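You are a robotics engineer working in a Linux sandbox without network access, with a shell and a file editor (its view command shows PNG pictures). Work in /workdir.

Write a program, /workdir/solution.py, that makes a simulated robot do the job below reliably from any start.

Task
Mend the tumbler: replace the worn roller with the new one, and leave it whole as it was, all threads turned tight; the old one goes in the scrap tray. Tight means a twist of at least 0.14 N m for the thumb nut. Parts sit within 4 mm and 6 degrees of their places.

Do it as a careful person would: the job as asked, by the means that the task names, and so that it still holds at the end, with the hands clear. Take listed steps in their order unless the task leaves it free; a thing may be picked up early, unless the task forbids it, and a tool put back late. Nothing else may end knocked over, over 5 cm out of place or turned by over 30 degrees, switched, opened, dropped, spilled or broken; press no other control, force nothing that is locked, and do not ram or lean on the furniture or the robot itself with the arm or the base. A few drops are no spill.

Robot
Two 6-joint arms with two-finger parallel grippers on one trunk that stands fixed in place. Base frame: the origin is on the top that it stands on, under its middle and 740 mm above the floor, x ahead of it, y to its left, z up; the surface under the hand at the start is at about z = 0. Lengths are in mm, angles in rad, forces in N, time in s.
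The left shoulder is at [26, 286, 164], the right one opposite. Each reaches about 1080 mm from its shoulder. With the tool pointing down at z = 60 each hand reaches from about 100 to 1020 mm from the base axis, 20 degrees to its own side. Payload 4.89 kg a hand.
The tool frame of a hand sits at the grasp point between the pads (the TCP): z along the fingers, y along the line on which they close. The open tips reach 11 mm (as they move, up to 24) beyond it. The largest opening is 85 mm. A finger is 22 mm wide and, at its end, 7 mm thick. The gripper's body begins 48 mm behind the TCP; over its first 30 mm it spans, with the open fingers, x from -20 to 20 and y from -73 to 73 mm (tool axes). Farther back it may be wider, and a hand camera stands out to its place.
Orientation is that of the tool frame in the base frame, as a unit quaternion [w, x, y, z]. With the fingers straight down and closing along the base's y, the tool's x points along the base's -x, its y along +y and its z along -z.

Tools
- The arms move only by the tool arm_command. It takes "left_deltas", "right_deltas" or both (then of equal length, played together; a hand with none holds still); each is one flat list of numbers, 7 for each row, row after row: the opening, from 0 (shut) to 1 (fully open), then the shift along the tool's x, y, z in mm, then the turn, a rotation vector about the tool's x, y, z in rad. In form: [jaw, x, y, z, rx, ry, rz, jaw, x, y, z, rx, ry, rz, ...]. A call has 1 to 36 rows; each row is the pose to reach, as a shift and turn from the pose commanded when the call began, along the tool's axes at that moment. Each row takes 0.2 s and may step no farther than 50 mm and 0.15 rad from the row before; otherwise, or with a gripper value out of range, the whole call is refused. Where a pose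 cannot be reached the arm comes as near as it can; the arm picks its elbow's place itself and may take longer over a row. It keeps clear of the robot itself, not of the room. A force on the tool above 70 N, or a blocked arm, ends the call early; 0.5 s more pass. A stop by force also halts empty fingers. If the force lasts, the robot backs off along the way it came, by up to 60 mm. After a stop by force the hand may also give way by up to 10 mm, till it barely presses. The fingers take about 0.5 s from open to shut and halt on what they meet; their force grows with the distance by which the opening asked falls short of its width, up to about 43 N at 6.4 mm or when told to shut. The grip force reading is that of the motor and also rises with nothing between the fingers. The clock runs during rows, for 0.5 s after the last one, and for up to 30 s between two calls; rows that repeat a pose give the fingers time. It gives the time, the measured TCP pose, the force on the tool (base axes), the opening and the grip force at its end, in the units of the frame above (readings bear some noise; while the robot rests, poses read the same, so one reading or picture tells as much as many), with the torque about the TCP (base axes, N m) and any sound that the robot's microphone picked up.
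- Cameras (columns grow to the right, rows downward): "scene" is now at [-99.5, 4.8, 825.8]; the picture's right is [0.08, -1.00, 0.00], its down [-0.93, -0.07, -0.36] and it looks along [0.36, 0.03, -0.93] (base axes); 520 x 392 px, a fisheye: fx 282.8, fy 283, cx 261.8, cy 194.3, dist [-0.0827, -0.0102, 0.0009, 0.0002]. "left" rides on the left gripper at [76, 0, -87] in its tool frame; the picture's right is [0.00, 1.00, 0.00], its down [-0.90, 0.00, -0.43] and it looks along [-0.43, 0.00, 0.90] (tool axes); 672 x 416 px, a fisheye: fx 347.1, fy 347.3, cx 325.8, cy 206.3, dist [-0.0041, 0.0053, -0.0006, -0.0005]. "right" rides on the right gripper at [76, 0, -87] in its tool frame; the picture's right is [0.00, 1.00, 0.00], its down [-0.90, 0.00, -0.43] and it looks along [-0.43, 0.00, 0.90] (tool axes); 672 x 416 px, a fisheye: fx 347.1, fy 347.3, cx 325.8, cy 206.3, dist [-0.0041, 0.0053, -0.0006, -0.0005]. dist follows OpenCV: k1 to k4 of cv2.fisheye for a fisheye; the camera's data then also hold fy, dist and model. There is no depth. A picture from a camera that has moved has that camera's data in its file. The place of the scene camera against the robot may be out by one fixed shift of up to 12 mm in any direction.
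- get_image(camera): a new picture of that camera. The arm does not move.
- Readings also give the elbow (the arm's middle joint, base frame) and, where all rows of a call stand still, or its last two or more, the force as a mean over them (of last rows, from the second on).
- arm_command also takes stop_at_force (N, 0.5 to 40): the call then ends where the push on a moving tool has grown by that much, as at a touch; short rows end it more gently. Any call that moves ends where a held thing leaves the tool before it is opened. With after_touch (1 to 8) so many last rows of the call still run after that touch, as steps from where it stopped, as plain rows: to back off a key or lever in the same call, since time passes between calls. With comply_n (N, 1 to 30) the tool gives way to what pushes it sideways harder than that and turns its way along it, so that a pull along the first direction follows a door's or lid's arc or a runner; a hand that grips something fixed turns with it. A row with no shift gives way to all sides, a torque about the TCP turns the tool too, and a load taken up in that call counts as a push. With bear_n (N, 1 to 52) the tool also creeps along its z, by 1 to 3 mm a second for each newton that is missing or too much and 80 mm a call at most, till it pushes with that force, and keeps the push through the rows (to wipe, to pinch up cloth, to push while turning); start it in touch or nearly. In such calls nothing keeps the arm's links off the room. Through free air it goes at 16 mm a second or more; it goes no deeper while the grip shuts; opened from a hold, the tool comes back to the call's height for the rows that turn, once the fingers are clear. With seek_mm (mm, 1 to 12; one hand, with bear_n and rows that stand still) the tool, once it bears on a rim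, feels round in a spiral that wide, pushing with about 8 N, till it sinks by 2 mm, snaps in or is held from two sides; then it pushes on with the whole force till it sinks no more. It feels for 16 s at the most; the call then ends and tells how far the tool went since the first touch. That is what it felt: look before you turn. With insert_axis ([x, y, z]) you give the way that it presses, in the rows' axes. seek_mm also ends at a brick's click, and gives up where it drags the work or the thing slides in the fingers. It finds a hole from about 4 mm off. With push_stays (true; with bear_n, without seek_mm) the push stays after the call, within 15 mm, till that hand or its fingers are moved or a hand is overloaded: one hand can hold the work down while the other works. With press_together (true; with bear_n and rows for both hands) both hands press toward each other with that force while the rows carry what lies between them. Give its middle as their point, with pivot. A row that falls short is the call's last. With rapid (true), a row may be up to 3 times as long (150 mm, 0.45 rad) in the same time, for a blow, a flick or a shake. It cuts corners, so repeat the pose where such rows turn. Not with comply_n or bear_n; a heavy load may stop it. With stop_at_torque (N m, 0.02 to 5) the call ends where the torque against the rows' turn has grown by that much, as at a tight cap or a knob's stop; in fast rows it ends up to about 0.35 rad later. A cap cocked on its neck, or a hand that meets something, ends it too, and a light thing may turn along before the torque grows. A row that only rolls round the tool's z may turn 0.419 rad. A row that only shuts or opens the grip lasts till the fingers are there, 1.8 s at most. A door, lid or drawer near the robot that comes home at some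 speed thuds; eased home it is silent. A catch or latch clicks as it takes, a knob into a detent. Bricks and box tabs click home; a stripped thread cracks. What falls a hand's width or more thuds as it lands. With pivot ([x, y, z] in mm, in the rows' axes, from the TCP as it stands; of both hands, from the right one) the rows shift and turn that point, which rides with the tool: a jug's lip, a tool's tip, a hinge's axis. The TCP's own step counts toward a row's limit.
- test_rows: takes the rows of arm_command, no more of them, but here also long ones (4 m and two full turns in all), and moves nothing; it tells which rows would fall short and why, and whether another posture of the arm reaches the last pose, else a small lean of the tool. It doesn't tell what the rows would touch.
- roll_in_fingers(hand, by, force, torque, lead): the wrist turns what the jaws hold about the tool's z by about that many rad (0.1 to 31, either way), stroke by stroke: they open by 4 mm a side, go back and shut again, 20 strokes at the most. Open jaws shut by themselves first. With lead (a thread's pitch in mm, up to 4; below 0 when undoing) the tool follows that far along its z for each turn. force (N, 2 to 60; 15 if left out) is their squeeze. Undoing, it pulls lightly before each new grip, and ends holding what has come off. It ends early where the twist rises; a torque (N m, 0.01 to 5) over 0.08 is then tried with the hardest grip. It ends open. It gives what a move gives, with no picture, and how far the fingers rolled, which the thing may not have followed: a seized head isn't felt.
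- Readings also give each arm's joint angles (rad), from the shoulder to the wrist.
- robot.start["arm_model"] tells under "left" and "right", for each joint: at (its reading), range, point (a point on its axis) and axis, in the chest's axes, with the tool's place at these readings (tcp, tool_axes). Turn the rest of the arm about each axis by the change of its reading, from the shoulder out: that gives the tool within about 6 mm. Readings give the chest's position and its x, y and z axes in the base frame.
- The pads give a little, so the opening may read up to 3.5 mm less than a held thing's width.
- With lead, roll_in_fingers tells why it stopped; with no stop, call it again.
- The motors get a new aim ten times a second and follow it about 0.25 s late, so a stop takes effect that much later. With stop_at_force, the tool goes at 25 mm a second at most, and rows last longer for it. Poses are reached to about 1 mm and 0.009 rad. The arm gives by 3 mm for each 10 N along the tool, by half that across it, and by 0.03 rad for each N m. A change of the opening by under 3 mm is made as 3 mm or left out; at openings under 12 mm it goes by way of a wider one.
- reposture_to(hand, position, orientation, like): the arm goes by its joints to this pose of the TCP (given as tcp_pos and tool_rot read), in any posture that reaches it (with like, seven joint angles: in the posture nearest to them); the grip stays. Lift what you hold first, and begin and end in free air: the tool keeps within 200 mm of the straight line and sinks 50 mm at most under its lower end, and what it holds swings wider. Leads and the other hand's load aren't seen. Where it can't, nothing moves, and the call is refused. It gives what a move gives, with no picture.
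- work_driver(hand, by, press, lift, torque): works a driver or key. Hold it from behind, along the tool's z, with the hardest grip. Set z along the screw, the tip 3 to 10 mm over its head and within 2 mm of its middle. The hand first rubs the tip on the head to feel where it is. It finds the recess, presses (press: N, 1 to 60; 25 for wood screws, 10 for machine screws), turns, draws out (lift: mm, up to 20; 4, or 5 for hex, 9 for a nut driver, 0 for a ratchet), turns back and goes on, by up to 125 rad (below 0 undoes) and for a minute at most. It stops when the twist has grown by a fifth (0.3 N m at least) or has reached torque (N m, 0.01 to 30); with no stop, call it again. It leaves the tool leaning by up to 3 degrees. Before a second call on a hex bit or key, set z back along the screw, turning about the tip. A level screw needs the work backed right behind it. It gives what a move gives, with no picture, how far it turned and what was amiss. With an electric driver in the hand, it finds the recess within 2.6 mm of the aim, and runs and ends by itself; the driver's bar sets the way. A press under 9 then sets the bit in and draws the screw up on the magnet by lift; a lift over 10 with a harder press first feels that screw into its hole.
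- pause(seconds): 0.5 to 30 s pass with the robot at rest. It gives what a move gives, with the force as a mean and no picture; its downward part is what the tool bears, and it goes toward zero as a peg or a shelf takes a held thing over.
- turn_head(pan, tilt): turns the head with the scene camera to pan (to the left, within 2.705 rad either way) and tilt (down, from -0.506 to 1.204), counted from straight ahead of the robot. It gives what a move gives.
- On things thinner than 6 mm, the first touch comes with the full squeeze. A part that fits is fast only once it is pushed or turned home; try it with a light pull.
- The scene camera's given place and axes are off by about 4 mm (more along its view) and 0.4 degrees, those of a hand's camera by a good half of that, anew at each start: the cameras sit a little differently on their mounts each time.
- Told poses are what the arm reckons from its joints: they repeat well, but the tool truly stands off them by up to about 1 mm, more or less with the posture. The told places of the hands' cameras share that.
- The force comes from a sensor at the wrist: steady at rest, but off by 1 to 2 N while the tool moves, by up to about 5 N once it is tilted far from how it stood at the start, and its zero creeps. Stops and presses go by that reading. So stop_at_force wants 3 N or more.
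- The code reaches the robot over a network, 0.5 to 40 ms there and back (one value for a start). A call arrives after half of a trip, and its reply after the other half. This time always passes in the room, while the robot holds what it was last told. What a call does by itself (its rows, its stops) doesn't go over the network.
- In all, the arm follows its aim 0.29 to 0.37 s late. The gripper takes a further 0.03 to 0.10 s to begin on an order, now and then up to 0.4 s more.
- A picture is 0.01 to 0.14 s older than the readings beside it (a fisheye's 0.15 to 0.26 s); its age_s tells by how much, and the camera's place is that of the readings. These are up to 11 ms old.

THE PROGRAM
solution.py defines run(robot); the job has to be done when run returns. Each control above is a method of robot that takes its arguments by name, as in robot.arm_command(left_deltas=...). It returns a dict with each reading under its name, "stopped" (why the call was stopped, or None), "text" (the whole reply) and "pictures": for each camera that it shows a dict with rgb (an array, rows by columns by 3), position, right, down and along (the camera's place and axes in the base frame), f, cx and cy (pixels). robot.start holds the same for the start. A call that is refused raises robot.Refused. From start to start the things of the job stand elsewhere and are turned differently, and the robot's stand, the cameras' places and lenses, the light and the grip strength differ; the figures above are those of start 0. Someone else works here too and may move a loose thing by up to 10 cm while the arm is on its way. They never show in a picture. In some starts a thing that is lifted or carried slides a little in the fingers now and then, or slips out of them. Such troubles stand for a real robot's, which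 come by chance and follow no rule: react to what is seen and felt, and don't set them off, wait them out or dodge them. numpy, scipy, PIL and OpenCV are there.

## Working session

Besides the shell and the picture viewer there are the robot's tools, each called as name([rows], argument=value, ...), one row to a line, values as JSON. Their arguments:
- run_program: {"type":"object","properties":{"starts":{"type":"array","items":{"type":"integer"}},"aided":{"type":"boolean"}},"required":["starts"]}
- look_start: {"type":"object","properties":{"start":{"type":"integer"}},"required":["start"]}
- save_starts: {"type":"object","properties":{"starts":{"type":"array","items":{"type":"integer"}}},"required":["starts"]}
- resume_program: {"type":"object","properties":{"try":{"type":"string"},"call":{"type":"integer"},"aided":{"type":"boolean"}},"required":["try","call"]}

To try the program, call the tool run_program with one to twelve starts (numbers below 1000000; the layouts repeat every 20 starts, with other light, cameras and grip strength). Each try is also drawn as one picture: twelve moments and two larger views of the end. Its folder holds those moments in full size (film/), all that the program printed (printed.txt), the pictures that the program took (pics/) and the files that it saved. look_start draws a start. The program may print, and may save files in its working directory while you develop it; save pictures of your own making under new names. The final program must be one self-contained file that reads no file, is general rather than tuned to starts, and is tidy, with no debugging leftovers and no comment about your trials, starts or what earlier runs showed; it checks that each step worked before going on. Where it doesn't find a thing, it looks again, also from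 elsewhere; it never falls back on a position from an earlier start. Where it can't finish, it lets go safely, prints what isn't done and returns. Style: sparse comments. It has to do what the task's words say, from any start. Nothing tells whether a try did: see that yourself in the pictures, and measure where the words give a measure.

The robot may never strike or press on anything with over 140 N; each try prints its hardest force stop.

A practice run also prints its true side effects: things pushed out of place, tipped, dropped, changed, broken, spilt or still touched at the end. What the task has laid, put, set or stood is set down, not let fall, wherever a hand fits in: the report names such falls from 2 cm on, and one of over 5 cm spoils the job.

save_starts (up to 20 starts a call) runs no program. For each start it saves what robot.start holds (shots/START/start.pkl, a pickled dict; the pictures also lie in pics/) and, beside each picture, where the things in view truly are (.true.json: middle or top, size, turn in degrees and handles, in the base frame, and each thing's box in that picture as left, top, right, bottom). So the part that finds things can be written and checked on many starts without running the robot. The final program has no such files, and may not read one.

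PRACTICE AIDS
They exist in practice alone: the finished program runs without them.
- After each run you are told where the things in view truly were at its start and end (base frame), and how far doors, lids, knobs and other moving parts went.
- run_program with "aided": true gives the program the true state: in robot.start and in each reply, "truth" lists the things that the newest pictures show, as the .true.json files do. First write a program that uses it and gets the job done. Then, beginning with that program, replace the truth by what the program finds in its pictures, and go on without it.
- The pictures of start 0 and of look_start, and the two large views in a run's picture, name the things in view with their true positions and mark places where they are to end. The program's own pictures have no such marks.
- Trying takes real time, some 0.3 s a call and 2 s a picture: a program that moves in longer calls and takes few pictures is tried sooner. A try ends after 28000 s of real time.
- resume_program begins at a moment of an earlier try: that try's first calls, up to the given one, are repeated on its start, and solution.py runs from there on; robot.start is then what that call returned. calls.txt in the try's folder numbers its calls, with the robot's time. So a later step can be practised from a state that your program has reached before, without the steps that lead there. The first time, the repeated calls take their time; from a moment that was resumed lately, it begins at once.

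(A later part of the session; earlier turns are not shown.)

```bash
cd /workdir; cat > dev/arm0.py <<'EOF'
import numpy as np, cv2, pickle
from scipy.spatial.transform import Rotation as Rot
UP = np.array([0, 0, 1.0])
def wrap(a): return (a + np.pi) % (2*np.pi) - np.pi
def down(yaw, pitch=0.0):
    return (Rot.from_euler('z', yaw) * Rot.from_euler('y', np.pi + pitch)).as_matrix()
def reach(gap):
    return np.sqrt(57.5**2 - (gap/2 - 5.5)**2) - 33
LOG = []
class Arm:
    def __init__(s, robot, hand):
        s.robot, s.hand = robot, hand
        s.side = 1 if hand == 'left' else -1
        s.read(robot.start)
        s.jaw = 85.0
        s.aim, s.aimR = s.p.copy(), s.R.copy()
        s.yaw = -s.side * (s.q[0] - s.q[6]); s.pitch = 0.0
    def read(s, r):
        h = s.hand; s.r = r
        s.p = np.array(r[h + '_tcp_pos'], float)
        w, x, y, z = r[h + '_tool_rot']
        s.R = Rot.from_quat([x, y, z, w]).as_matrix()
        s.f = np.array(r[h + '_ft_force'], float); s.tq = np.array(r[h + '_ft_torque'], float)
        s.gap = r[h + '_finger_gap']; s.q = np.array(r[h + '_joint angles'])
        return r
    def heading(s, p):
        dx, dy = p[0] - 60, p[1] - s.side*420
        return np.arctan2(dy, dx) + s.side*np.arcsin(min(1, 133.7/np.hypot(dx, dy)))
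    def near(s, yaw, p, period=2*np.pi):
        h = s.heading(p)
        return h + (yaw - h + period/2) % period - period/2
    def play(s, poses, **kw):
        r = None
        for i in range(0, len(poses), 36):
            part = poses[i:i+36]; rows = []
            for p, yaw, pitch, jaw in part:
                rows += [jaw/85, *(s.aimR.T @ (p - s.aim)), *Rot.from_matrix(s.aimR.T @ down(yaw, pitch)).as_rotvec()]
            r = s.read(s.robot.arm_command(**{s.hand + '_deltas': [float(v) for v in rows]}, **kw))
            p, s.yaw, s.pitch, s.jaw = part[-1]
            if r['stopped']:
                s.aim, s.aimR = s.p.copy(), s.R.copy()
                s.yaw = s.near(np.arctan2(-s.R[0,1], s.R[1,1]), s.p)
                break
            s.aim, s.aimR = np.array(p, float), down(s.yaw, s.pitch)
            if np.linalg.norm(s.p - s.aim) < 1.5 and np.linalg.norm(s.f) < 4:
                s.aim += 0.2*(s.p - s.aim)
                s.aimR = s.aimR @ Rot.from_rotvec(0.2*Rot.from_matrix(s.aimR.T @ s.R).as_rotvec()).as_matrix()
        return r
    def path(s, *ways, step=45, turn=0.14, jaw=None):
        jaw = s.jaw if jaw is None else jaw
        last = np.array([*s.aim, s.yaw, s.pitch]); out = []
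        for w in ways:
            nxt = np.array([*w[0], w[1] if len(w) > 1 else last[3], w[2] if len(w) > 2 else last[4]], float)
            d = nxt - last
            n = max(1, int(np.ceil(max(np.linalg.norm(d[:3])/step, np.linalg.norm(d[3:])/turn))))
            out += [((last + d*k/n)[:3], *(last + d*k/n)[3:], jaw) for k in range(1, n+1)]
            last = nxt
        return out
    def go(s, *ways, step=45, turn=0.14, jaw=None, hold=0, **kw):
        P = s.path(*ways, step=step, turn=turn, jaw=jaw)
        return s.play(P + [P[-1]]*hold, **kw)
    def over(s, p, yaw, pitch=0.0, jaw=None, z=185):
        z = max(z, p[2]); a = s.aim.copy(); b = np.array([p[0], p[1], z])
        ways = [([a[0], a[1], z],)] if a[2] < z - 5 else []
        ways += [(b, yaw, pitch)]
        if p[2] < z - 1: ways += [(p,)]
        return s.go(*ways, jaw=jaw, step=48, turn=0.3, rapid=True, hold=1)
    def grip(s, jaw):
        return s.play([(s.aim.copy(), s.yaw, s.pitch, jaw)])
    def look(s, tag=''):
        r = s.robot.get_image(camera=s.hand)
        pic = dict(r['pictures'][s.hand]); pic.update(tag=tag, p=s.p.copy(), R=s.R.copy(), gap=s.gap, truth=r.get('truth'), hand=s.hand)
        LOG.append(pic)
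        return pic
    def say(s, tag):
        r = s.r
        lines = [l[:70] for l in r['text'].split('\n') if not l.startswith(('left_','right_','chest','head','t:','stopped')) and 'joints allow' not in l]
        print(tag, r['t'], s.p, 'f', s.f, 'tq', s.tq[2], 'gap', s.gap, 'q7', s.q[-1], (r['stopped'] or '')[:90], lines or '')
EOF
cat > dev/ex4.py <<'EOF'
def truth(pic, name, near=None):
    c = [t for t in pic['truth'] if t['name'] == name and 'centre' in t]
    if near is not None: c.sort(key=lambda t: np.linalg.norm(np.array(t['centre']) - near))
    return (np.array(c[0]['centre']), np.radians(c[0]['yaw']), c[0]) if c else (None, None, None)
def dirs(yaw): return np.array([np.cos(yaw), np.sin(yaw), 0]), np.array([-np.sin(yaw), np.cos(yaw), 0])
def frame(pic):
    b, yaw, _ = truth(pic, 'rock tumbler base'); i, _, _ = truth(pic, 'black idle roller')
    u, v = dirs(yaw); c = b - 5*u
    if i is not None: c = (c + i - 22*v)/2
    c[2] = 0
    return c, yaw, u, v
def touch(A, z, tag, above=4, force=4):
    A.go(([*A.aim[:2], z + above],), step=20)
    r = A.go(([*A.aim[:2], z - 4],), step=1.2, stop_at_force=force); A.say(tag + ' touch want %.1f' % z)
def run(robot):
    try: job(robot)
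    finally: pickle.dump(LOG, open('log.pkl', 'wb'))
def job(robot):
    A, L = Arm(robot, 'right'), Arm(robot, 'left')
    L.go(([420, 400, 330], 0)); A.go(([420, -400, 330], 0))
    robot.turn_head(pan=0, tilt=1.2)
    r = robot.get_image(camera='scene'); sc = dict(r['pictures']['scene'], tag='scene', truth=r['truth']); LOG.append(sc)
    c, yaw, u, v = frame(sc)
    A.over([330, -295, 230], 0); pic = A.look('tray')
    tray, _, _ = truth(pic, 'steel parts tray'); tray[2] = 0
    A.over([*tray[:2], 150], 0); A.look('tray')
    y0 = A.near(yaw + np.pi, c)
    for k in (-2, -1, 0):
        A.over(c + (200 if k != -1 else 240)*UP, y0 + k*np.pi/2); A.say('cal'); pic = A.look('cal')
    c, yaw, u, v = frame(pic)
    # barrel
    A.go((c + 111*UP,), jaw=75, step=25); A.grip(0); A.say('barrel')
    A.go((c + 185*UP,), step=25); A.look('barrel held')
    bp = tray + [45, -45, 0]
    A.over(bp + 80*UP, 0); A.look('barrel held')
    touch(A, 41, 'barrel'); A.grip(72); A.go((bp + 110*UP,)); A.look('barrel tray')
    nuts = [tray + [25, 48, 0], tray + [65, 48, 0]]; keeps = [tray + [-48, 32, 0], tray + [-48, -32, 0]]
    for k, sgn in enumerate((1, -1)):
        A.over(c + sgn*62*u + 160*UP, y0, jaw=34); pic = A.look('nut on')
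        n, _, _ = truth(pic, 'thumb nut', c + sgn*62*u + 97*UP); n[2] = 116.8
        h = A.heading(n); lo, hi = h - 2.9, h + 2.9
        if k == 1 or c[0] < 200:
            P = A.path((A.aim, lo), (A.aim, hi), turn=0.41); rows = []
            for p, y_, pi_, jaw in P: rows += [jaw/85, 0, 0, 43, *Rot.from_matrix(A.aimR.T @ down(y_)).as_rotvec()]
            print(robot.test_rows(right_deltas=[float(x) for x in rows[:36*7]])['text'][:400])
        A.go((A.aim, lo), turn=0.41); A.go((n,), step=15)
        for s in range(7):
            rise = (hi - lo)/(2*np.pi); p0 = n.copy(); n = n + rise*UP
            P = [(p0, lo, 0, 0)] + [(p0 + rise*UP*i/15, lo + (hi-lo)*i/15, 0, 0) for i in range(1, 16)] + [(n, hi, 0, 0)]
            if s < 6: P += [(n, hi, 0, 30)] + [(n, hi + (lo-hi)*i/15, 0, 30) for i in range(1, 16)]
            A.play(P); A.say('stroke')
        A.go((n + 8*UP,), step=1.5, stop_at_force=4); A.say('pull')
        A.go((n + 40*UP,), step=15); A.go((A.aim, 0), turn=0.4); A.look('nut held')
        A.over(nuts[k] + 60*UP, 0); A.look('nut held')
        touch(A, 3 + 25.8, 'nut'); A.grip(34); A.go((nuts[k] + 70*UP,)); A.look('nut tray')
    for k, sgn in enumerate((1, -1)):
        A.over(c + sgn*62*u + 160*UP, A.near(yaw + np.pi/2, c), jaw=32); pic = A.look('keeper on')
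        c, yaw, u, v = frame(pic)
        n, ky, _ = truth(pic, 'bearing keeper', c + sgn*62*u + 83*UP); n[2] = 107
        A.go((n, A.near(ky + np.pi/2, c, np.pi)), step=15); A.grip(0); A.say('keeper')
        A.go((n + 24*UP,), step=3, stop_at_force=8); A.say('keeper up')
        A.go((n + 60*UP,)); A.look('keeper held')
        A.over(keeps[k] + 60*UP, 0); A.look('keeper held')
        touch(A, 3 + 32, 'keeper'); A.grip(32); A.go((keeps[k] + 80*UP,)); A.look('keeper tray')
    A.over([420, -400, 300], 0)
    # rollers
    y1 = L.near(yaw, c)
    for k in (2, 1, 0):
        L.over(c + (170 if k != 1 else 210)*UP, y1 + k*np.pi/2); L.say('cal'); pic = L.look('cal')
    c, yaw, u, v = frame(pic)
    g = c - 22*v + 3*u
    L.over(g + 140*UP, L.near(yaw, c), jaw=34); pic = L.look('worn on')
    L.go((g + 86*UP,), step=15); L.grip(0); L.say('worn')
    L.go((g + 106*UP,), step=3, stop_at_force=8); L.say('worn up')
    L.go((g + 150*UP,)); L.look('worn held')
    st, sy, _ = truth(sc, 'scrap tray'); st[2] = 0
    L.over(st + 100*UP, L.near(sy, st, np.pi)); L.look('worn held')
    touch(L, 4 + 14.5 + 16, 'worn', above=6); L.grip(34); L.go((st + 120*UP,)); L.look('worn scrap')
    n, ny, _ = truth(sc, 'new roller')
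    flip = 0 if abs(wrap(ny - L.heading(n))) < 2.0 else np.pi
    L.over([*n[:2], 190], L.near(ny + flip + np.pi/2, n, np.pi)); L.look('new')
    L.over([*n[:2], 110], L.near(ny + flip, n)); pic = L.look('new')
    n, ny, t = truth(pic, 'new roller'); print(t)
    nu, _ = dirs(ny); g = n - 2*nu + 14*UP
    L.go(([*g[:2], 70], L.near(ny + flip, n)), (g,), step=15); L.grip(0); L.say('new')
    L.go(([*g[:2], 100],), step=20); L.look('new held')
    L.over(c - 22*v + 3*u + 140*UP, L.near(yaw + flip, c)); pic = L.look('new held')
    c, yaw, u, v = frame(pic); n, ny, t = truth(pic, 'new roller'); print(t, L.p)
    L.go((L.aim + (c - 22*v + 5*u - n)*[1,1,0], L.yaw + wrap(yaw - ny)))
    touch(L, 70 + L.p[2] - n[2], 'new', above=16); L.grip(34); L.go((L.aim + 70*UP,)); pic = L.look('new on')
    print(truth(pic, 'new roller')[2], c - 22*v + 5*u)
    L.over([420, 400, 300], 0)
    for k, sgn in enumerate((1, -1)):
        A.over(keeps[k] + 80*UP, 0, jaw=32); pic = A.look('keeper tray')
        n, ky, _ = truth(pic, 'bearing keeper', keeps[k]); n[2] = 35.5
        A.go((n, A.near(ky + np.pi/2, n, np.pi)), step=15); A.grip(0); A.say('keeper')
        A.over(c + sgn*62*u + 150*UP, A.near(yaw + np.pi/2, c)); pic = A.look('keeper held')
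        c, yaw, u, v = frame(pic)
        A.go((c + sgn*62*u + 140*UP,))
        touch(A, 107.5, 'keeper', above=24); A.grip(32); A.go((A.aim + 50*UP,)); pic = A.look('keeper on')
        print(truth(pic, 'bearing keeper', c + sgn*62*u + 83*UP)[2], c + sgn*62*u)
    for k, sgn in enumerate((1, -1)):
        A.over(nuts[k] + 70*UP, 0, jaw=34); pic = A.look('nut tray')
        n, ky, _ = truth(pic, 'thumb nut', nuts[k]); n[2] = 29
        A.go((n,), step=15); A.grip(0); A.say('nut')
        A.over(c + sgn*62*u + 150*UP, A.near(yaw + np.pi/2, c)); pic = A.look('nut held')
        n, _, _ = truth(pic, 'bearing keeper', c + sgn*62*u + 83*UP); n[2] = 140
        h = A.heading(n); lo, hi = h - 2.9, h + 2.9
        A.go((n, hi), turn=0.4, rapid=True, hold=1)
        touch(A, 123.5, 'nut', above=8); n[2] = A.aim[2] - 0.5
        for s in range(9):
            rise = -(hi - lo)/(2*np.pi); p0 = n.copy(); n = n + rise*UP
            P = [(p0, hi, 0, 0)] + [(p0 + rise*UP*i/15, hi + (lo-hi)*i/15, 0, 0) for i in range(1, 16)]
            r = A.play(P, stop_at_torque=0.1); A.say('stroke')
            if r['stopped']: break
            A.play([(n, lo, 0, 30)] + [(n, lo + (hi-lo)*i/15, 0, 30) for i in range(1, 16)])
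        A.read(robot.pause(seconds=0.5)); A.say('rest')
        A.grip(32); A.say('open')
        A.read(robot.roll_in_fingers(hand='right', by=2, force=40, torque=0.2, lead=1.0)); A.say('tight')
        A.aim, A.aimR = A.p.copy(), A.R.copy(); A.yaw = A.near(np.arctan2(-A.R[0,1], A.R[1,1]), A.p); A.jaw = 34
        A.go((A.aim + 45*UP,)); pic = A.look('nut on'); print(truth(pic, 'thumb nut', n)[2])
    A.over(bp + 110*UP, 0, jaw=75); pic = A.look('barrel tray')
    n, ky, _ = truth(pic, 'tumbler barrel'); n[2] = 41
    A.go((n, A.near(ky, n, np.pi)), step=20); A.grip(0); A.say('barrel')
    A.over(c + 185*UP, y0); pic = A.look('barrel held'); c, yaw, u, v = frame(pic)
    A.go((c + 150*UP, A.near(yaw + np.pi, c)))
    touch(A, 111, 'barrel'); A.grip(75); A.go((c + 200*UP,)); A.look('end')
    A.over([420, -400, 300], 0)
EOF
cat dev/arm0.py dev/ex4.py > solution.py
```

```text
(no output)
```

run_program(starts=[0,1,3,6,12,17], aided=true)

```text
start 0: the program crashed; ended at 215 s after 112 calls; force stops 0; side effects: tumbler worn is still touched; picture: runs/005_start0/film.png
truly, at the start (base frame, mm): rock tumbler base middle [397.0, -76.0, 51.0], turned -136.0 degrees; black idle roller middle [416.0, -89.0, 70.0], turned -136.0 degrees; new roller middle [219.0, 15.0, 12.0], turned -86.0 degrees; bearing keeper middle [445.0, -29.0, 83.0], turned -135.0 degrees; bearing keeper middle [357.0, -116.0, 83.0], turned -136.0 degrees; tumbler barrel middle [401.0, -73.0, 101.0], turned -136.0 degrees; thumb nut middle [445.0, -29.0, 97.0], turned -136.0 degrees; thumb nut middle [357.0, -116.0, 97.0], turned -136.0 degrees; worn roller middle [382.0, -60.0, 70.0], turned -136.0 degrees; scrap tray top [401.0, 165.0, 4.0], turned -90.0 degrees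; leaflet middle [620.0, -50.0, 133.0], turned -90.0 degrees; purple amethyst sprig middle [488.0, -490.0, 36.0], turned -90.0 degrees; orange carnelian sprig middle [427.0, -490.0, 36.0], turned -90.0 degrees; scrap tray middle [401.0, 165.0, 14.0], turned -90.0 degrees; red garnet sprig middle [488.0, -550.0, 36.0], turned -90.0 degrees; orange carnelian sprig middle [366.0, -490.0, 36.0], turned -90.0 degrees
truly, at the end (base frame, mm): rock tumbler base middle [397.0, -76.0, 51.0], turned -136.0 degrees; black idle roller middle [416.0, -89.0, 70.0], turned -136.0 degrees; new roller middle [219.0, 15.0, 12.0], turned -86.0 degrees; bearing keeper middle [303.0, -327.0, 12.0], turned -90.0 degrees; bearing keeper middle [303.0, -264.0, 12.0], turned -90.0 degrees; tumbler barrel middle [396.0, -340.0, 31.0], turned 180.0 degrees; thumb nut middle [414.0, -247.0, 10.0], turned 179.0 degrees; thumb nut middle [376.0, -247.0, 10.0], turned 180.0 degrees; worn roller middle [382.0, -60.0, 134.0], turned -136.0 degrees; scrap tray top [401.0, 165.0, 4.0], turned -90.0 degrees; leaflet middle [620.0, -50.0, 133.0], turned -90.0 degrees; orange carnelian sprig middle [427.0, -490.0, 36.0], turned -90.0 degrees; scrap tray middle [401.0, 165.0, 14.0], turned -90.0 degrees; orange carnelian sprig middle [366.0, -490.0, 36.0], turned -90.0 degrees; purple amethyst sprig middle [488.0, -490.0, 36.0], turned -90.0 degrees; roller cradle middle [281.0, 155.0, 13.0], turned -90.0 degrees
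d by as much as was asked; the  
every row is in reach
stroke 110.1 [444.4 -30.3 117.3] f [ 0.  -0.6  0.8] tq 0.01 gap 30.4 q7 2.899  
stroke 117.8 [445.1 -29.7 118.7] f [-0.5 -0.7  0.4] tq 0.0 gap 30.4 q7 2.897  
stroke 125.5 [445.  -29.6 119.2] f [-0.4 -0.1  0.3] tq 0.0 gap 30.4 q7 2.894  
stroke 133.0 [444.6 -30.6 120.1] f [0.1 0.1 0.4] tq 0.0 gap 30.4 q7 2.896  
stroke 140.7 [444.8 -30.2 121.6] f [-0.3 -0.3 -0.2] tq 0.0 gap 30.4 q7 2.901  
stroke 148.4 [444.9 -30.1 122.4] f [ 0.6 -0.6  0.5] tq 0.0 gap 30.4 q7 2.897  
stroke 152.7 [444.8 -29.5 123.2] f [-0.6  0.4  0.4] tq 0.02 gap 21.2 q7 -2.902  
pull 154.6 [444.8 -29.6 131.2] f [-0.1  0.1 -0.5] tq 0.01 gap 21.2 q7 -2.901  
nut touch want 28.8 163.6 [ 415.4 -247.1   30. ] f [ 0.2 -0.2  0.8] tq 0.03 gap 21.2 q7 0.11 stopped in row 5 (right hand): the force on the tool changed by as much as was asked; the  
keeper 170.1 [ 355.8 -115.7  107. ] f [-0.3  0.   1. ] tq 0.02 gap 16.1 q7 1.286  
keeper up 172.6 [ 355.6 -115.6  130.5] f [-0.1 -0.5 -0.5] tq 0.0 gap 16.1 q7 1.286  
keeper touch want 35.0 178.6 [ 303.3 -263.5   36. ] f [ 0.6 -0.7  1.6] tq 0.01 gap 16.1 q7 0.093 stopped in row 5 (right hand): the force on the tool changed by as much as was asked; the  
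keeper 186.6 [444.4 -28.8 107.5] f [-0.2  0.2  1.1] tq 0.01 gap 16.1 q7 1.356  
keeper up 188.8 [444.9 -29.1 131. ] f [-0.2 -0.1  0.2] tq -0.01 gap 16.1 q7 1.354  
keeper touch want 35.0 195.4 [ 302.9 -327.1   36.3] f [ 0.1 -0.9  1.1] tq 0.02 gap 16.1 q7 -0.173 stopped in row 5 (right hand): the force on the tool changed by as much as was asked; the  
cal 203.1 [401.5 -73.2 170.3] f [0.1 0.5 0.4] tq 0.02 gap 85.1 q7 1.508  
cal 205.4 [401.8 -73.1 210.2] f [ 0.2 -0.5 -0.7] tq 0.0 gap 85.1 q7 -0.065  
cal 207.7 [401.9 -73.4 170.1] f [0.3 0.1 0.4] tq 0.02 gap 85.1 q7 -1.632  
worn 211.7 [383.3 -59.5  86.1] f [-2.9 -0.2  0.3] tq 0.04 gap 19.6 q7 -1.627  
worn up 213.8 [384.  -59.1 106.4] f [ 0.4 -0.2 -1.6] tq -0.01 gap 19.6 q7 -1.628  
Traceback (most recent call last):
  File "solution.py", line 94, in run
    try: job(robot)
         ~~~^^^^^^^
  File "solution.py", line 154, in job
    st, sy, _ = truth(sc, 'scrap tray'); st[2] = 0
                                         ~~^^^
TypeError: 'NoneType' object does not support item assignment

start 1: the program crashed; ended at 214 s after 112 calls; force stops 0; side effects: tumbler worn is still touched; picture: runs/005_start1/film.png
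truly, at the start (base frame, mm): rock tumbler base middle [338.0, -60.0, 51.0], turned -88.0 degrees; black idle roller middle [360.0, -54.0, 70.0], turned -88.0 degrees; new roller middle [162.0, 110.0, 17.0], turned 139.0 degrees; bearing keeper middle [336.0, 8.0, 83.0], turned -88.0 degrees; bearing keeper middle [340.0, -117.0, 83.0], turned -88.0 degrees; tumbler barrel middle [338.0, -55.0, 101.0], turned -88.0 degrees; thumb nut middle [336.0, 7.0, 97.0], turned -88.0 degrees; thumb nut middle [340.0, -117.0, 97.0], turned -88.0 degrees; worn roller middle [316.0, -60.0, 70.0], turned -88.0 degrees; scrap tray top [401.0, 165.0, 4.0], turned -90.0 degrees; leaflet middle [616.0, -9.0, 133.0], turned -91.0 degrees; scrap tray middle [401.0, 165.0, 14.0], turned -90.0 degrees; purple amethyst sprig middle [488.0, -490.0, 36.0], turned -90.0 degrees; steel parts tray middle [351.0, -295.0, 7.0], turned -90.0 degrees; orange carnelian sprig middle [427.0, -490.0, 36.0], turned -90.0 degrees; red garnet sprig middle [488.0, -550.0, 36.0], turned -90.0 degrees
truly, at the end (base frame, mm): rock tumbler base middle [338.0, -60.0, 51.0], turned -88.0 degrees; black idle roller middle [360.0, -54.0, 70.0], turned -88.0 degrees; new roller middle [162.0, 110.0, 17.0], turned 139.0 degrees; bearing keeper middle [303.0, -326.0, 12.0], turned -90.0 degrees; bearing keeper middle [303.0, -263.0, 12.0], turned -90.0 degrees; tumbler barrel middle [396.0, -340.0, 31.0], turned 180.0 degrees; thumb nut middle [415.0, -246.0, 10.0], turned -147.0 degrees; thumb nut middle [376.0, -247.0, 10.0], turned -150.0 degrees; worn roller middle [316.0, -59.0, 134.0], turned -88.0 degrees; scrap tray top [401.0, 165.0, 4.0], turned -90.0 degrees; roller cradle middle [205.0, 85.0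, 13.0], turned -112.0 degrees; orange carnelian sprig middle [427.0, -490.0, 36.0], turned -90.0 degrees; orange carnelian sprig middle [366.0, -490.0, 36.0], turned -90.0 degrees; purple amethyst sprig middle [488.0, -490.0, 36.0], turned -90.0 degrees; scrap tray middle [401.0, 165.0, 14.0], turned -90.0 degrees; steel parts tray middle [351.0, -295.0, 7.0], turned -90.0 degrees
er posture of the arm reaches the last pose)
stroke 110.0 [334.6   6.9 117. ] f [-0.1 -0.7 -0.3] tq 0.01 gap 30.4 q7 2.896  
stroke 117.7 [334.4   7.3 118.2] f [-0.4  0.6  0. ] tq 0.02 gap 30.4 q7 2.901  
stroke 125.3 [334.8   7.1 119. ] f [0.  0.1 0. ] tq 0.0 gap 30.4 q7 2.897  
stroke 132.9 [335.2   7.1 120.3] f [-0.4  0.4  0.3] tq 0.02 gap 30.4 q7 2.897  
stroke 140.4 [335.2   7.2 121. ] f [-0.2  0.4  0. ] tq 0.01 gap 30.4 q7 2.899  
stroke 148.2 [335.2   7.2 122.5] f [-0.4  0.3 -0.5] tq 0.0 gap 30.4 q7 2.899  
stroke 152.5 [335.    7.3 123.4] f [-0.3  0.4  0.4] tq 0.0 gap 21.4 q7 -2.899  
pull 154.3 [335.7   7.4 131.2] f [-0.4  0.2 -0.9] tq -0.01 gap 21.4 q7 -2.901  
nut touch want 28.8 163.5 [ 416.1 -246.4   30.2] f [-0.7 -0.2  0.9] tq 0.01 gap 21.4 q7 0.11 stopped in row 4 (right hand): the force on the tool changed by as much as was asked; the  
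keeper 170.2 [ 338.9 -117.3  107.4] f [-0.5  1.6  0.8] tq 0.01 gap 16.0 q7 0.459  
keeper up 172.4 [ 339.  -117.3  131.3] f [-0.4  0.1 -0.7] tq 0.0 gap 16.0 q7 0.459  
keeper touch want 35.0 178.2 [ 303.1 -263.4   36.3] f [-0.7  0.7  0.6] tq 0.01 gap 16.0 q7 0.091 stopped in row 5 (right hand): the force on the tool changed by as much as was asked; the  
keeper 185.7 [335.7   8.  107.1] f [-0.3  0.3  0.7] tq -0.02 gap 16.0 q7 0.693  
keeper up 188.1 [335.4   7.9 130.8] f [-0.9  0.3 -0.4] tq -0.02 gap 16.0 q7 0.693  
keeper touch want 35.0 194.8 [ 302.8 -326.8   37.4] f [-0.5  0.1  1.4] tq 0.0 gap 16.0 q7 -0.175 stopped in row 5 (right hand): the force on the tool changed by as much as was asked; the  
cal 202.8 [337.8 -55.1 169.8] f [-0.7  0.   0.7] tq 0.01 gap 85.0 q7 2.402  
cal 205.0 [337.3 -55.2 209.9] f [-0.4 -0.1 -0.5] tq 0.0 gap 85.0 q7 0.831  
cal 207.3 [338.2 -54.3 169.6] f [-0.1  0.  -0.1] tq -0.01 gap 85.0 q7 -0.742  
worn 211.3 [315.8 -58.7  85.9] f [-0.5  1.7  2.3] tq -0.03 gap 19.5 q7 -0.707  
worn up 213.3 [316.2 -58.3 105.9] f [-0.3 -0.2 -1.5] tq -0.01 gap 19.5 q7 -0.707  
Traceback (most recent call last):
  File "solution.py", line 94, in run
    try: job(robot)
         ~~~^^^^^^^
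  File "solution.py", line 154, in job
    st, sy, _ = truth(sc, 'scrap tray'); st[2] = 0
                                         ~~^^^
TypeError: 'NoneType' object does not support item assignment

start 3: the program crashed; ended at 211 s after 112 calls; force stops 0; side effects: tumbler worn is still touched; picture: runs/005_start3/film.png
truly, at the start (base frame, mm): rock tumbler base middle [278.0, -74.0, 51.0], turned -98.0 degrees; black idle roller middle [301.0, -73.0, 70.0], turned -98.0 degrees; new roller middle [78.0, 143.0, 12.0], turned 85.0 degrees; bearing keeper middle [287.0, -8.0, 83.0], turned -98.0 degrees; bearing keeper middle [271.0, -131.0, 83.0], turned -98.0 degrees; tumbler barrel middle [279.0, -69.0, 101.0], turned -98.0 degrees; thumb nut middle [287.0, -8.0, 97.0], turned -98.0 degrees; thumb nut middle [271.0, -131.0, 97.0], turned -98.0 degrees; worn roller middle [257.0, -71.0, 70.0], turned -98.0 degrees; scrap tray top [401.0, 165.0, 4.0], turned -90.0 degrees; leaflet middle [581.0, -61.0, 133.0], turned -87.0 degrees; scrap tray middle [401.0, 165.0, 14.0], turned -90.0 degrees; steel parts tray middle [351.0, -295.0, 7.0], turned -90.0 degrees; purple amethyst sprig middle [488.0, -490.0, 36.0], turned -90.0 degrees; orange carnelian sprig middle [427.0, -490.0, 36.0], turned -90.0 degrees
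truly, at the end (base frame, mm): rock tumbler base middle [279.0, -75.0, 51.0], turned -97.0 degrees; black idle roller middle [301.0, -73.0, 70.0], turned -97.0 degrees; new roller middle [78.0, 143.0, 12.0], turned 85.0 degrees; bearing keeper middle [302.0, -327.0, 12.0], turned -90.0 degrees; bearing keeper middle [303.0, -262.0, 12.0], turned -90.0 degrees; tumbler barrel middle [396.0, -341.0, 31.0], turned -180.0 degrees; thumb nut middle [417.0, -247.0, 10.0], turned -148.0 degrees; thumb nut middle [377.0, -247.0, 10.0], turned -150.0 degrees; worn roller middle [257.0, -71.0, 134.0], turned -97.0 degrees; scrap tray top [401.0, 165.0, 4.0], turned -90.0 degrees; roller cradle middle [121.0, 82.0, 13.0], turned -126.0 degrees; orange carnelian sprig middle [427.0, -490.0, 36.0], turned -90.0 degrees; orange carnelian sprig middle [366.0, -490.0, 36.0], turned -90.0 degrees; purple amethyst sprig middle [488.0, -490.0, 36.0], turned -90.0 degrees; steel parts tray middle [351.0, -295.0, 7.0], turned -90.0 degrees; green aventurine sprig middle [305.0, -490.0, 36.0], turned -90.0 degrees
d; another posture of the arm reaches the last pose)
stroke 108.0 [287.1  -7.8 117.4] f [0.1 0.5 0. ] tq 0.01 gap 30.5 q7 2.901  
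stroke 115.7 [287.1  -8.  118.6] f [ 0.3 -0.2  0. ] tq 0.01 gap 30.5 q7 2.902  
stroke 123.3 [286.8  -8.2 119.7] f [-0.4 -0.1 -0.4] tq 0.01 gap 30.5 q7 2.902  
stroke 130.8 [287.1  -8.4 120.7] f [ 0.8 -0.4 -0.2] tq 0.01 gap 30.5 q7 2.899  
stroke 138.4 [286.8  -8.2 121.4] f [ 0.  -0.1 -0.6] tq 0.01 gap 30.5 q7 2.899  
stroke 146.1 [286.9  -8.1 122.7] f [ 0.3 -0.7  0. ] tq 0.01 gap 30.5 q7 2.899  
stroke 150.2 [286.9  -7.9 123.3] f [ 0.4 -0.4  0. ] tq 0.01 gap 21.6 q7 -2.906  
pull 152.0 [286.6  -8.  131.3] f [ 0.7  0.5 -1.1] tq -0.01 gap 21.6 q7 -2.904  
nut touch want 28.8 160.8 [ 416.2 -246.2   32.5] f [ 0.8 -0.4  0.5] tq 0.01 gap 21.1 q7 0.106 stopped in row 3 (right hand): the force on the tool changed by as much as was asked; the  
keeper 167.7 [ 271.  -132.1  106.8] f [ 0.7 -0.5 -0.4] tq 0.02 gap 16.1 q7 0.682  
keeper up 170.1 [ 270.8 -132.3  130.9] f [ 0.4 -0.1 -1. ] tq 0.01 gap 16.1 q7 0.674  
keeper touch want 35.0 175.7 [ 302.9 -262.5   35.7] f [ 1.1 -0.5  0.3] tq 0.01 gap 16.1 q7 0.094 stopped in row 6 (right hand): the force on the tool changed by as much as was asked; the  
keeper 183.5 [288.   -8.5 108.3] f [0.3 0.  0.5] tq 0.0 gap 16.1 q7 0.897  
keeper up 185.7 [287.9  -8.6 131.7] f [ 0.4 -0.3 -1.2] tq -0.01 gap 16.1 q7 0.897  
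keeper touch want 35.0 191.7 [ 302.4 -327.1   39.6] f [ 0.3 -0.1  0.3] tq 0.01 gap 16.1 q7 -0.175 stopped in row 3 (right hand): the force on the tool changed by as much as was asked; the  
cal 199.1 [278.9 -70.2 169.4] f [ 0.3 -0.4 -0.2] tq 0.01 gap 85.2 q7 2.347  
cal 201.3 [279.4 -70.4 210.2] f [ 0.3 -0.3 -0.4] tq 0.0 gap 85.2 q7 0.77  
cal 203.5 [279.6 -70.5 169.5] f [ 0.7  0.1 -0.4] tq 0.0 gap 85.2 q7 -0.796  
worn 207.7 [257.  -70.2  86.1] f [0.9 0.2 0.4] tq 0.01 gap 19.7 q7 -0.757  
worn up 209.7 [257.4 -70.2 106.4] f [ 0.4  0.3 -1.5] tq 0.0 gap 19.7 q7 -0.763  
Traceback (most recent call last):
  File "solution.py", line 94, in run
    try: job(robot)
         ~~~^^^^^^^
  File "solution.py", line 154, in job
    st, sy, _ = truth(sc, 'scrap tray'); st[2] = 0
                                         ~~^^^
TypeError: 'NoneType' object does not support item assignment

start 6: the program crashed; ended at 217 s after 112 calls; force stops 0; side effects: tumbler worn is still touched; picture: runs/005_start6/film.png
truly, at the start (base frame, mm): rock tumbler base middle [415.0, -70.0, 51.0], turned -101.0 degrees; black idle roller middle [438.0, -69.0, 70.0], turned -101.0 degrees; new roller middle [205.0, 118.0, 12.0], turned -102.0 degrees; bearing keeper middle [428.0, -4.0, 83.0], turned -101.0 degrees; bearing keeper middle [404.0, -126.0, 83.0], turned -101.0 degrees; tumbler barrel middle [416.0, -65.0, 101.0], turned -101.0 degrees; thumb nut middle [428.0, -4.0, 97.0], turned -101.0 degrees; thumb nut middle [404.0, -126.0, 97.0], turned -101.0 degrees; worn roller middle [394.0, -65.0, 70.0], turned -101.0 degrees; scrap tray top [401.0, 165.0, 4.0], turned -90.0 degrees; leaflet middle [602.0, -81.0, 133.0], turned -91.0 degrees; purple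 amethyst sprig middle [488.0, -490.0, 36.0], turned -90.0 degrees; scrap tray middle [401.0, 165.0, 14.0], turned -90.0 degrees; orange carnelian sprig middle [427.0, -490.0, 36.0], turned -90.0 degrees; steel parts tray middle [351.0, -295.0, 7.0], turned -90.0 degrees; red garnet sprig middle [488.0, -550.0, 36.0], turned -90.0 degrees
truly, at the end (base frame, mm): rock tumbler base middle [415.0, -70.0, 51.0], turned -101.0 degrees; black idle roller middle [438.0, -69.0, 70.0], turned -101.0 degrees; new roller middle [205.0, 118.0, 12.0], turned -102.0 degrees; bearing keeper middle [303.0, -327.0, 12.0], turned -90.0 degrees; bearing keeper middle [304.0, -263.0, 12.0], turned -90.0 degrees; tumbler barrel middle [396.0, -341.0, 31.0], turned -180.0 degrees; thumb nut middle [416.0, -247.0, 10.0], turned -153.0 degrees; thumb nut middle [375.0, -248.0, 10.0], turned -156.0 degrees; worn roller middle [394.0, -65.0, 134.0], turned -101.0 degrees; scrap tray top [401.0, 165.0, 4.0], turned -90.0 degrees; leaflet middle [602.0, -81.0, 133.0], turned -91.0 degrees; orange carnelian sprig middle [427.0, -490.0, 36.0], turned -90.0 degrees; orange carnelian sprig middle [366.0, -490.0, 36.0], turned -90.0 degrees; scrap tray middle [401.0, 165.0, 14.0], turned -90.0 degrees; purple amethyst sprig middle [488.0, -490.0, 36.0], turned -90.0 degrees; steel parts tray middle [351.0, -295.0, 7.0], turned -90.0 degrees
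3 rad; another posture of the arm reaches the last pose)
stroke 110.9 [427.3  -3.7 118. ] f [ 0.3  0.3 -0.2] tq -0.01 gap 30.4 q7 2.899  
stroke 118.4 [427.3  -3.6 118.7] f [-0.4  0.2 -0.1] tq -0.01 gap 30.4 q7 2.901  
stroke 126.0 [427.9  -4.  119.6] f [ 0.5 -0.9  0.3] tq 0.0 gap 30.4 q7 2.896  
stroke 133.7 [427.5  -4.  120.8] f [0.7 0.4 0.1] tq -0.01 gap 30.4 q7 2.896  
stroke 141.2 [427.9  -4.2 121.7] f [0.6 0.8 0.2] tq 0.0 gap 30.4 q7 2.899  
stroke 148.9 [427.4  -3.7 122.2] f [ 0.4  0.4 -0.8] tq 0.01 gap 30.4 q7 2.902  
stroke 153.2 [428.1  -3.9 123.3] f [-0.3  0.7 -0.3] tq 0.0 gap 21.7 q7 -2.902  
pull 155.1 [427.9  -3.9 131.1] f [-0.2  0.7 -1.1] tq -0.02 gap 21.7 q7 -2.901  
nut touch want 28.8 164.4 [ 416.2 -247.4   29.7] f [-0.2  0.1  1.1] tq -0.01 gap 21.7 q7 0.108 stopped in row 5 (right hand): the force on the tool changed by as much as was asked; the  
keeper 171.6 [ 403.1 -125.9  106.8] f [-0.6 -0.2  0.2] tq 0.01 gap 16.1 q7 0.602  
keeper up 174.1 [ 403.8 -125.6  131.1] f [ 0.3  0.1 -1. ] tq 0.01 gap 16.1 q7 0.6  
keeper touch want 35.0 180.2 [ 303.3 -263.1   36. ] f [-0.1  1.5  0.9] tq 0.01 gap 16.1 q7 0.091 stopped in row 5 (right hand): the force on the tool changed by as much as was asked; the  
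keeper 187.3 [427.7  -3.6 106. ] f [0.2 1.  0.5] tq -0.01 gap 16.1 q7 0.792  
keeper up 189.7 [428.1  -3.8 130.7] f [ 0.9 -0.3 -1. ] tq -0.01 gap 16.1 q7 0.801  
keeper touch want 35.0 196.5 [ 303.1 -327.    36.5] f [0.1 0.2 1.1] tq -0.02 gap 16.1 q7 -0.176 stopped in row 5 (right hand): the force on the tool changed by as much as was asked; the  
cal 204.8 [416.2 -65.1 169.2] f [ 0.5 -0.5  0.2] tq 0.02 gap 85.2 q7 2.089  
cal 207.1 [416. -65. 210.] f [ 0.6 -0.3 -0.4] tq 0.0 gap 85.2 q7 0.52  
cal 209.4 [416.3 -65.2 169.8] f [-0.7 -0.3 -0.7] tq 0.03 gap 85.2 q7 -1.047  
worn 213.7 [393.9 -63.7  86.2] f [-0.6 -0.5  0.1] tq 0.0 gap 19.5 q7 -1.025  
worn up 215.8 [393.9 -63.6 105.9] f [ 0.  -1.  -1.6] tq 0.0 gap 19.5 q7 -1.025  
Traceback (most recent call last):
  File "solution.py", line 94, in run
    try: job(robot)
         ~~~^^^^^^^
  File "solution.py", line 154, in job
    st, sy, _ = truth(sc, 'scrap tray'); st[2] = 0
                                         ~~^^^
TypeError: 'NoneType' object does not support item assignment

start 12: the program crashed; ended at 221 s after 113 calls; force stops 0; side effects: tumbler worn is still touched; picture: runs/005_start12/film.png
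truly, at the start (base frame, mm): rock tumbler base middle [140.0, -16.0, 51.0], turned -78.0 degrees; black idle roller middle [160.0, -7.0, 70.0], turned -78.0 degrees; new roller middle [220.0, 191.0, 16.0], turned -22.0 degrees; bearing keeper middle [126.0, 49.0, 83.0], turned -78.0 degrees; bearing keeper middle [152.0, -72.0, 83.0], turned -78.0 degrees; tumbler barrel middle [139.0, -11.0, 101.0], turned -78.0 degrees; thumb nut middle [152.0, -72.0, 97.0], turned -78.0 degrees; worn roller middle [118.0, -21.0, 70.0], turned -78.0 degrees; scrap tray top [368.0, -14.0, 4.0], turned 82.0 degrees; leaflet middle [542.0, -21.0, 133.0], turned -91.0 degrees; scrap tray middle [368.0, -14.0, 14.0], turned 82.0 degrees; steel parts tray middle [301.0, -295.0, 7.0], turned -90.0 degrees; purple amethyst sprig middle [438.0, -490.0, 36.0], turned -90.0 degrees; orange carnelian sprig middle [377.0, -490.0, 36.0], turned -90.0 degrees
truly, at the end (base frame, mm): rock tumbler base middle [139.0, -16.0, 51.0], turned -78.0 degrees; black idle roller middle [160.0, -7.0, 70.0], turned -78.0 degrees; new roller middle [220.0, 191.0, 16.0], turned -22.0 degrees; bearing keeper middle [254.0, -327.0, 12.0], turned -90.0 degrees; bearing keeper middle [255.0, -264.0, 12.0], turned -90.0 degrees; tumbler barrel middle [346.0, -340.0, 31.0], turned 180.0 degrees; thumb nut middle [365.0, -247.0, 10.0], turned -151.0 degrees; thumb nut middle [327.0, -246.0, 10.0], turned -151.0 degrees; worn roller middle [118.0, -21.0, 134.0], turned -78.0 degrees; scrap tray top [368.0, -14.0, 4.0], turned 82.0 degrees; roller cradle middle [143.0, 218.0, 13.0], turned -126.0 degrees; scrap tray middle [368.0, -14.0, 14.0], turned 82.0 degrees; purple amethyst sprig middle [438.0, -490.0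, 36.0], turned -90.0 degrees; orange carnelian sprig middle [377.0, -490.0, 36.0], turned -90.0 degrees; orange carnelian sprig middle [316.0, -490.0, 36.0], turned -90.0 degrees; steel parts tray middle [301.0, -295.0, 7.0], turned -90.0 degrees
and 0.716 rad; another posture of the arm reaches the last pose)
stroke 113.5 [125.3  48.  117.6] f [ 0.  -0.5 -0.4] tq 0.0 gap 30.2 q7 2.899  
stroke 121.0 [125.   48.3 118.6] f [-0.2 -0.9 -0.6] tq 0.01 gap 30.2 q7 2.899  
stroke 128.4 [125.   48.5 119.2] f [-0.1  0.  -0.3] tq -0.02 gap 30.2 q7 2.899  
stroke 136.1 [125.3  48.5 120.1] f [-1.1 -0.7 -0.7] tq 0.0 gap 30.2 q7 2.899  
stroke 143.8 [125.2  48.4 121. ] f [-0.4 -0.4 -0.6] tq -0.01 gap 30.2 q7 2.897  
stroke 151.5 [125.3  48.5 122. ] f [-0.1 -0.2 -0.6] tq -0.01 gap 30.2 q7 2.901  
stroke 155.8 [125.2  48.5 123.3] f [-0.4  0.1 -0.6] tq -0.01 gap 21.2 q7 -2.899  
pull 157.6 [125.8  48.5 131. ] f [-0.2 -0.2 -1. ] tq -0.02 gap 21.2 q7 -2.899  
nut touch want 28.8 167.6 [ 365.7 -247.4   30. ] f [0.  0.1 1.2] tq -0.01 gap 21.2 q7 0.124 stopped in row 5 (right hand): the force on the tool changed by as much as was asked; the  
keeper 175.3 [150.1 -72.4 106.5] f [-0.5  0.   0. ] tq -0.01 gap 15.8 q7 0.721  
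keeper up 177.8 [150.5 -72.8 130.5] f [ 0.2 -0.1 -0.3] tq -0.01 gap 15.8 q7 0.717  
keeper touch want 35.0 184.1 [ 253.1 -263.7   35.6] f [0.5 0.  0.2] tq 0.01 gap 15.8 q7 0.112 stopped in row 6 (right hand): the force on the tool changed by as much as was asked; the  
keeper 192.3 [125.1  49.2 106.4] f [0.2 0.1 0.1] tq -0.01 gap 15.8 q7 0.935  
keeper up 194.8 [124.8  48.8 130.8] f [ 0.1  0.  -0.5] tq -0.01 gap 15.8 q7 0.935  
keeper touch want 35.0 201.2 [ 253.1 -326.9  114.8] f [ 0.1 -0.8  0. ] tq 0.01 gap 15.8 q7 -0.227  ['right hand out of reach, approached as far as the arm can: row 4 (row ']
cal 209.3 [138.3 -11.6 170.4] f [-0.6 -0.1  0.6] tq 0.0 gap 85.3 q7 2.862  
cal 211.6 [138.  -11.4 210.1] f [-0.6 -0.1 -0.3] tq -0.01 gap 85.3 q7 1.292  
cal 213.8 [138.1 -11.8 170.2] f [-1.2 -0.2  1.2] tq 0.0 gap 85.3 q7 -0.281  
worn 218.1 [117.1 -18.9  86.1] f [-1.1  0.7  2.2] tq 0.0 gap 19.4 q7 -0.229  
worn up 220.2 [117.1 -19.  106.5] f [ 0.1 -0.4 -0.7] tq -0.02 gap 19.4 q7 -0.229  
Traceback (most recent call last):
  File "solution.py", line 94, in run
    try: job(robot)
         ~~~^^^^^^^
  File "solution.py", line 154, in job
    st, sy, _ = truth(sc, 'scrap tray'); st[2] = 0
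                                         ~~^^^
TypeError: 'NoneType' object does not support item assignment

start 17: the program crashed; ended at 219 s after 112 calls; force stops 0; side effects: tumbler worn is still touched; picture: runs/005_start17/film.png
truly, at the start (base frame, mm): rock tumbler base middle [366.0, -13.0, 51.0], turned -52.0 degrees; black idle roller middle [381.0, 5.0, 70.0], turned -52.0 degrees; new roller middle [144.0, 219.0, 16.0], turned 27.0 degrees; bearing keeper middle [325.0, 41.0, 83.0], turned -52.0 degrees; bearing keeper middle [401.0, -58.0, 83.0], turned -52.0 degrees; tumbler barrel middle [363.0, -9.0, 101.0], turned -52.0 degrees; thumb nut middle [325.0, 41.0, 97.0], turned -52.0 degrees; thumb nut middle [401.0, -58.0, 97.0], turned -52.0 degrees; worn roller middle [349.0, -26.0, 70.0], turned -52.0 degrees; scrap tray top [401.0, 215.0, 4.0], turned -90.0 degrees; leaflet middle [581.0, 16.0, 133.0], turned -90.0 degrees; scrap tray middle [401.0, 215.0, 14.0], turned -90.0 degrees; steel parts tray middle [351.0, -245.0, 7.0], turned -90.0 degrees; purple amethyst sprig middle [488.0, -440.0, 36.0], turned -90.0 degrees; orange carnelian sprig middle [427.0, -440.0, 36.0], turned -90.0 degrees; orange carnelian sprig middle [366.0, -440.0, 36.0], turned -90.0 degrees
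truly, at the end (base frame, mm): rock tumbler base middle [366.0, -13.0, 51.0], turned -52.0 degrees; black idle roller middle [380.0, 5.0, 70.0], turned -53.0 degrees; new roller middle [144.0, 219.0, 16.0], turned 27.0 degrees; bearing keeper middle [302.0, -277.0, 12.0], turned -90.0 degrees; bearing keeper middle [302.0, -213.0, 12.0], turned -90.0 degrees; tumbler barrel middle [398.0, -291.0, 31.0], turned -180.0 degrees; thumb nut middle [417.0, -197.0, 10.0], turned -116.0 degrees; thumb nut middle [376.0, -197.0, 10.0], turned -122.0 degrees; worn roller middle [348.0, -25.0, 135.0], turned -52.0 degrees; scrap tray top [401.0, 215.0, 4.0], turned -90.0 degrees; leaflet middle [581.0, 16.0, 133.0], turned -90.0 degrees; orange carnelian sprig middle [427.0, -440.0, 36.0], turned -90.0 degrees; orange carnelian sprig middle [366.0, -440.0, 36.0], turned -90.0 degrees; purple amethyst sprig middle [488.0, -440.0, 36.0], turned -90.0 degrees; steel parts tray middle [351.0, -245.0, 7.0], turned -90.0 degrees; green aventurine sprig middle [427.0, -500.0, 36.0], turned -90.0 degrees
1.501 rad; another posture of the arm reaches the last pose)
stroke 111.8 [324.6  40.2 117.1] f [ 0.4 -0.2  0.2] tq 0.01 gap 30.4 q7 2.901  
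stroke 119.9 [324.8  40.3 118. ] f [ 0.4  0.2 -0.1] tq 0.01 gap 30.4 q7 2.899  
stroke 127.8 [325.1  40.1 119.7] f [ 0.3 -0.3  0.1] tq 0.0 gap 30.4 q7 2.899  
stroke 135.5 [324.9  40.3 120.4] f [ 0.2  0.1 -0.2] tq 0.0 gap 30.4 q7 2.901  
stroke 143.2 [325.   40.3 122.1] f [ 0.4 -0.3 -0.2] tq 0.0 gap 30.4 q7 2.899  
stroke 150.8 [325.   40.2 122.2] f [ 0.3 -0.1 -0.2] tq 0.0 gap 30.4 q7 2.901  
stroke 155.1 [324.6  40.2 123.2] f [0.  0.4 0.1] tq 0.0 gap 21.6 q7 -2.904  
pull 157.0 [325.4  40.  131.6] f [ 0.3 -0.1 -0.9] tq 0.0 gap 21.6 q7 -2.904  
nut touch want 28.8 166.7 [ 416.5 -197.4   29.7] f [0.5 0.1 0.8] tq 0.02 gap 21.6 q7 0.237 stopped in row 5 (right hand): the force on the tool changed by as much as was asked; the  
keeper 173.2 [400.4 -57.5 106.7] f [0.  0.  1.1] tq 0.02 gap 16.0 q7 -0.122  
keeper up 175.6 [400.  -57.8 130.6] f [ 0.4 -0.3 -0.3] tq -0.01 gap 16.0 q7 -0.122  
keeper touch want 35.0 181.7 [ 302.5 -213.3   35.9] f [ 0.3 -0.2  0.8] tq 0.02 gap 16.0 q7 0.271 stopped in row 5 (right hand): the force on the tool changed by as much as was asked; the  
keeper 189.4 [325.   41.3 106.6] f [ 0.3 -1.3  1.6] tq 0.02 gap 16.0 q7 0.147  
keeper up 191.9 [324.7  41.1 130.4] f [ 0.3  0.1 -0.3] tq 0.0 gap 16.0 q7 0.147  
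keeper touch want 35.0 198.7 [ 302.4 -276.7   35.5] f [0.6 0.4 1.1] tq 0.02 gap 16.0 q7 0.037 stopped in row 6 (right hand): the force on the tool changed by as much as was asked; the  
cal 206.9 [362.9  -9.4 170. ] f [-0.3  0.   0.2] tq 0.0 gap 85.2 q7 2.936  
cal 209.2 [362.7  -9.1 209.8] f [ 0.1 -0.2  0.2] tq -0.01 gap 85.2 q7 1.365  
cal 211.6 [362.9  -9.3 169.8] f [-0.2 -0.5  0.6] tq -0.02 gap 85.2 q7 -0.204  
worn 215.7 [347.4 -25.   85.7] f [-0.8  0.1  0.6] tq -0.03 gap 19.6 q7 -0.162  
worn up 217.8 [346.8 -24.6 105.6] f [-0.3  0.2 -1. ] tq -0.03 gap 19.6 q7 -0.162  
Traceback (most recent call last):
  File "solution.py", line 94, in run
    try: job(robot)
         ~~~^^^^^^^
  File "solution.py", line 154, in job
    st, sy, _ = truth(sc, 'scrap tray'); st[2] = 0
                                         ~~^^^
TypeError: 'NoneType' object does not support item assignment
```

```bash
cd /workdir; grep -h -A2 -i "reach" runs/005_start12/printed.txt | cut -c1-420 | head -12; python3 -c "
import pickle
L=pickle.load(open('runs/005_start12/log.pkl','rb'))
print([(t['name'],list(t)[1]) for t in L[0]['truth']]); print([l['tag'] for l in L])"
python3 - <<'EOF'
import re
s=open('/workdir/dev/ex4.py').read()
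s=s.replace("st, sy, _ = truth(sc, 'scrap tray'); st[2] = 0","t = [t for t in robot.start['truth'] + sc['truth'] if t['name'] == 'scrap tray'][-1]; st = np.array(t.get('top', t.get('centre'))); sy = np.radians(t['yaw']); st[2] = 0")
s=s.replace("""    try: job(robot)
    finally:""","""    import sys; sys.stdout = open('out.txt', 'w', buffering=1)
    try: job(robot)
    finally:""")
s=s.replace("if k == 1 or c[0] < 200:","if False:")
s=s.replace("keeps = [tray + [-48, 32, 0], tray + [-48, -32, 0]]","keeps = [tray + [-48, 45, 0], tray + [-48, 5, 0]]")
s=s.replace("n, ny, _ = truth(sc, 'new roller')\n","n, ny, _ = truth(dict(truth=sc['truth']+robot.start['truth']), 'new roller')\n")
open('/workdir/dev/ex4.py','w').write(s)
EOF
cat dev/arm0.py dev/ex4.py > solution.py
```

```text
right hand would fall short: row 9, 10, 11, 12 (row 9: joint 6 at its end (1 is at the shoulder); short by 1.0 mm and 0.698 rad; another posture of the arm reaches the last pose)
stroke 42.1 [151.7 -72.4 116.7] f [0.2 0.  0. ] tq 0.01 gap 30.2 q7 2.901  
stroke 49.8 [152.1 -72.7 118.3] f [-0.1 -0.2 -0.2] tq 0.01 gap 30.2 q7 2.896  
--
right hand would fall short: row 8, 9, 10, 11 (row 8: joint 6 at its end (1 is at the shoulder); short by 1.0 mm and 0.716 rad; another posture of the arm reaches the last pose)
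stroke 113.5 [125.3  48.  117.6] f [ 0.  -0.5 -0.4] tq 0.0 gap 30.2 q7 2.899  
stroke 121.0 [125.   48.3 118.6] f [-0.2 -0.9 -0.6] tq 0.01 gap 30.2 q7 2.899  
--
keeper touch want 35.0 201.2 [ 253.1 -326.9  114.8] f [ 0.1 -0.8  0. ] tq 0.01 gap 15.8 q7 -0.227  ['right hand out of reach, approached as far as the arm can: row 4 (row ']
cal 209.3 [138.3 -11.6 170.4] f [-0.6 -0.1  0.6] tq 0.0 gap 85.3 q7 2.862  
cal 211.6 [138.  -11.4 210.1] f [-0.6 -0.1 -0.3] tq -0.01 gap 85.3 q7 1.292  
[('rock tumbler base', 'centre'), ('black idle roller', 'centre'), ('new roller', 'centre'), ('bearing keeper', 'centre'), ('bearing keeper', 'centre'), ('tumbler barrel', 'centre'), ('worn roller', 'centre'), ('scrap tray', 'top'), ('purple amethyst sprig', 'centre'), ('orange carnelian sprig', 'centre'), ('orange carnelian sprig', 'centre'), ('red garnet sprig', 'centre'), ('green aventurine sprig', 'centre'), ('yellow citrine sprig', 'centre'), ('green aventurine sprig', 'centre'), ('orange carnelian sprig', 'centre')]
['scene', 'tray', 'tray', 'cal', 'cal', 'cal', 'barrel held', 'barrel held', 'barrel tray', 'nut on', 'nut held', 'nut held', 'nut tray', 'nut on', 'nut held', 'nut held', 'nut tray', 'keeper on', 'keeper held', 'keeper held', 'keeper tray', 'keeper on', 'keeper held', 'keeper held', 'keeper tray', 'cal', 'cal', 'cal', 'worn on', 'worn held']
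```

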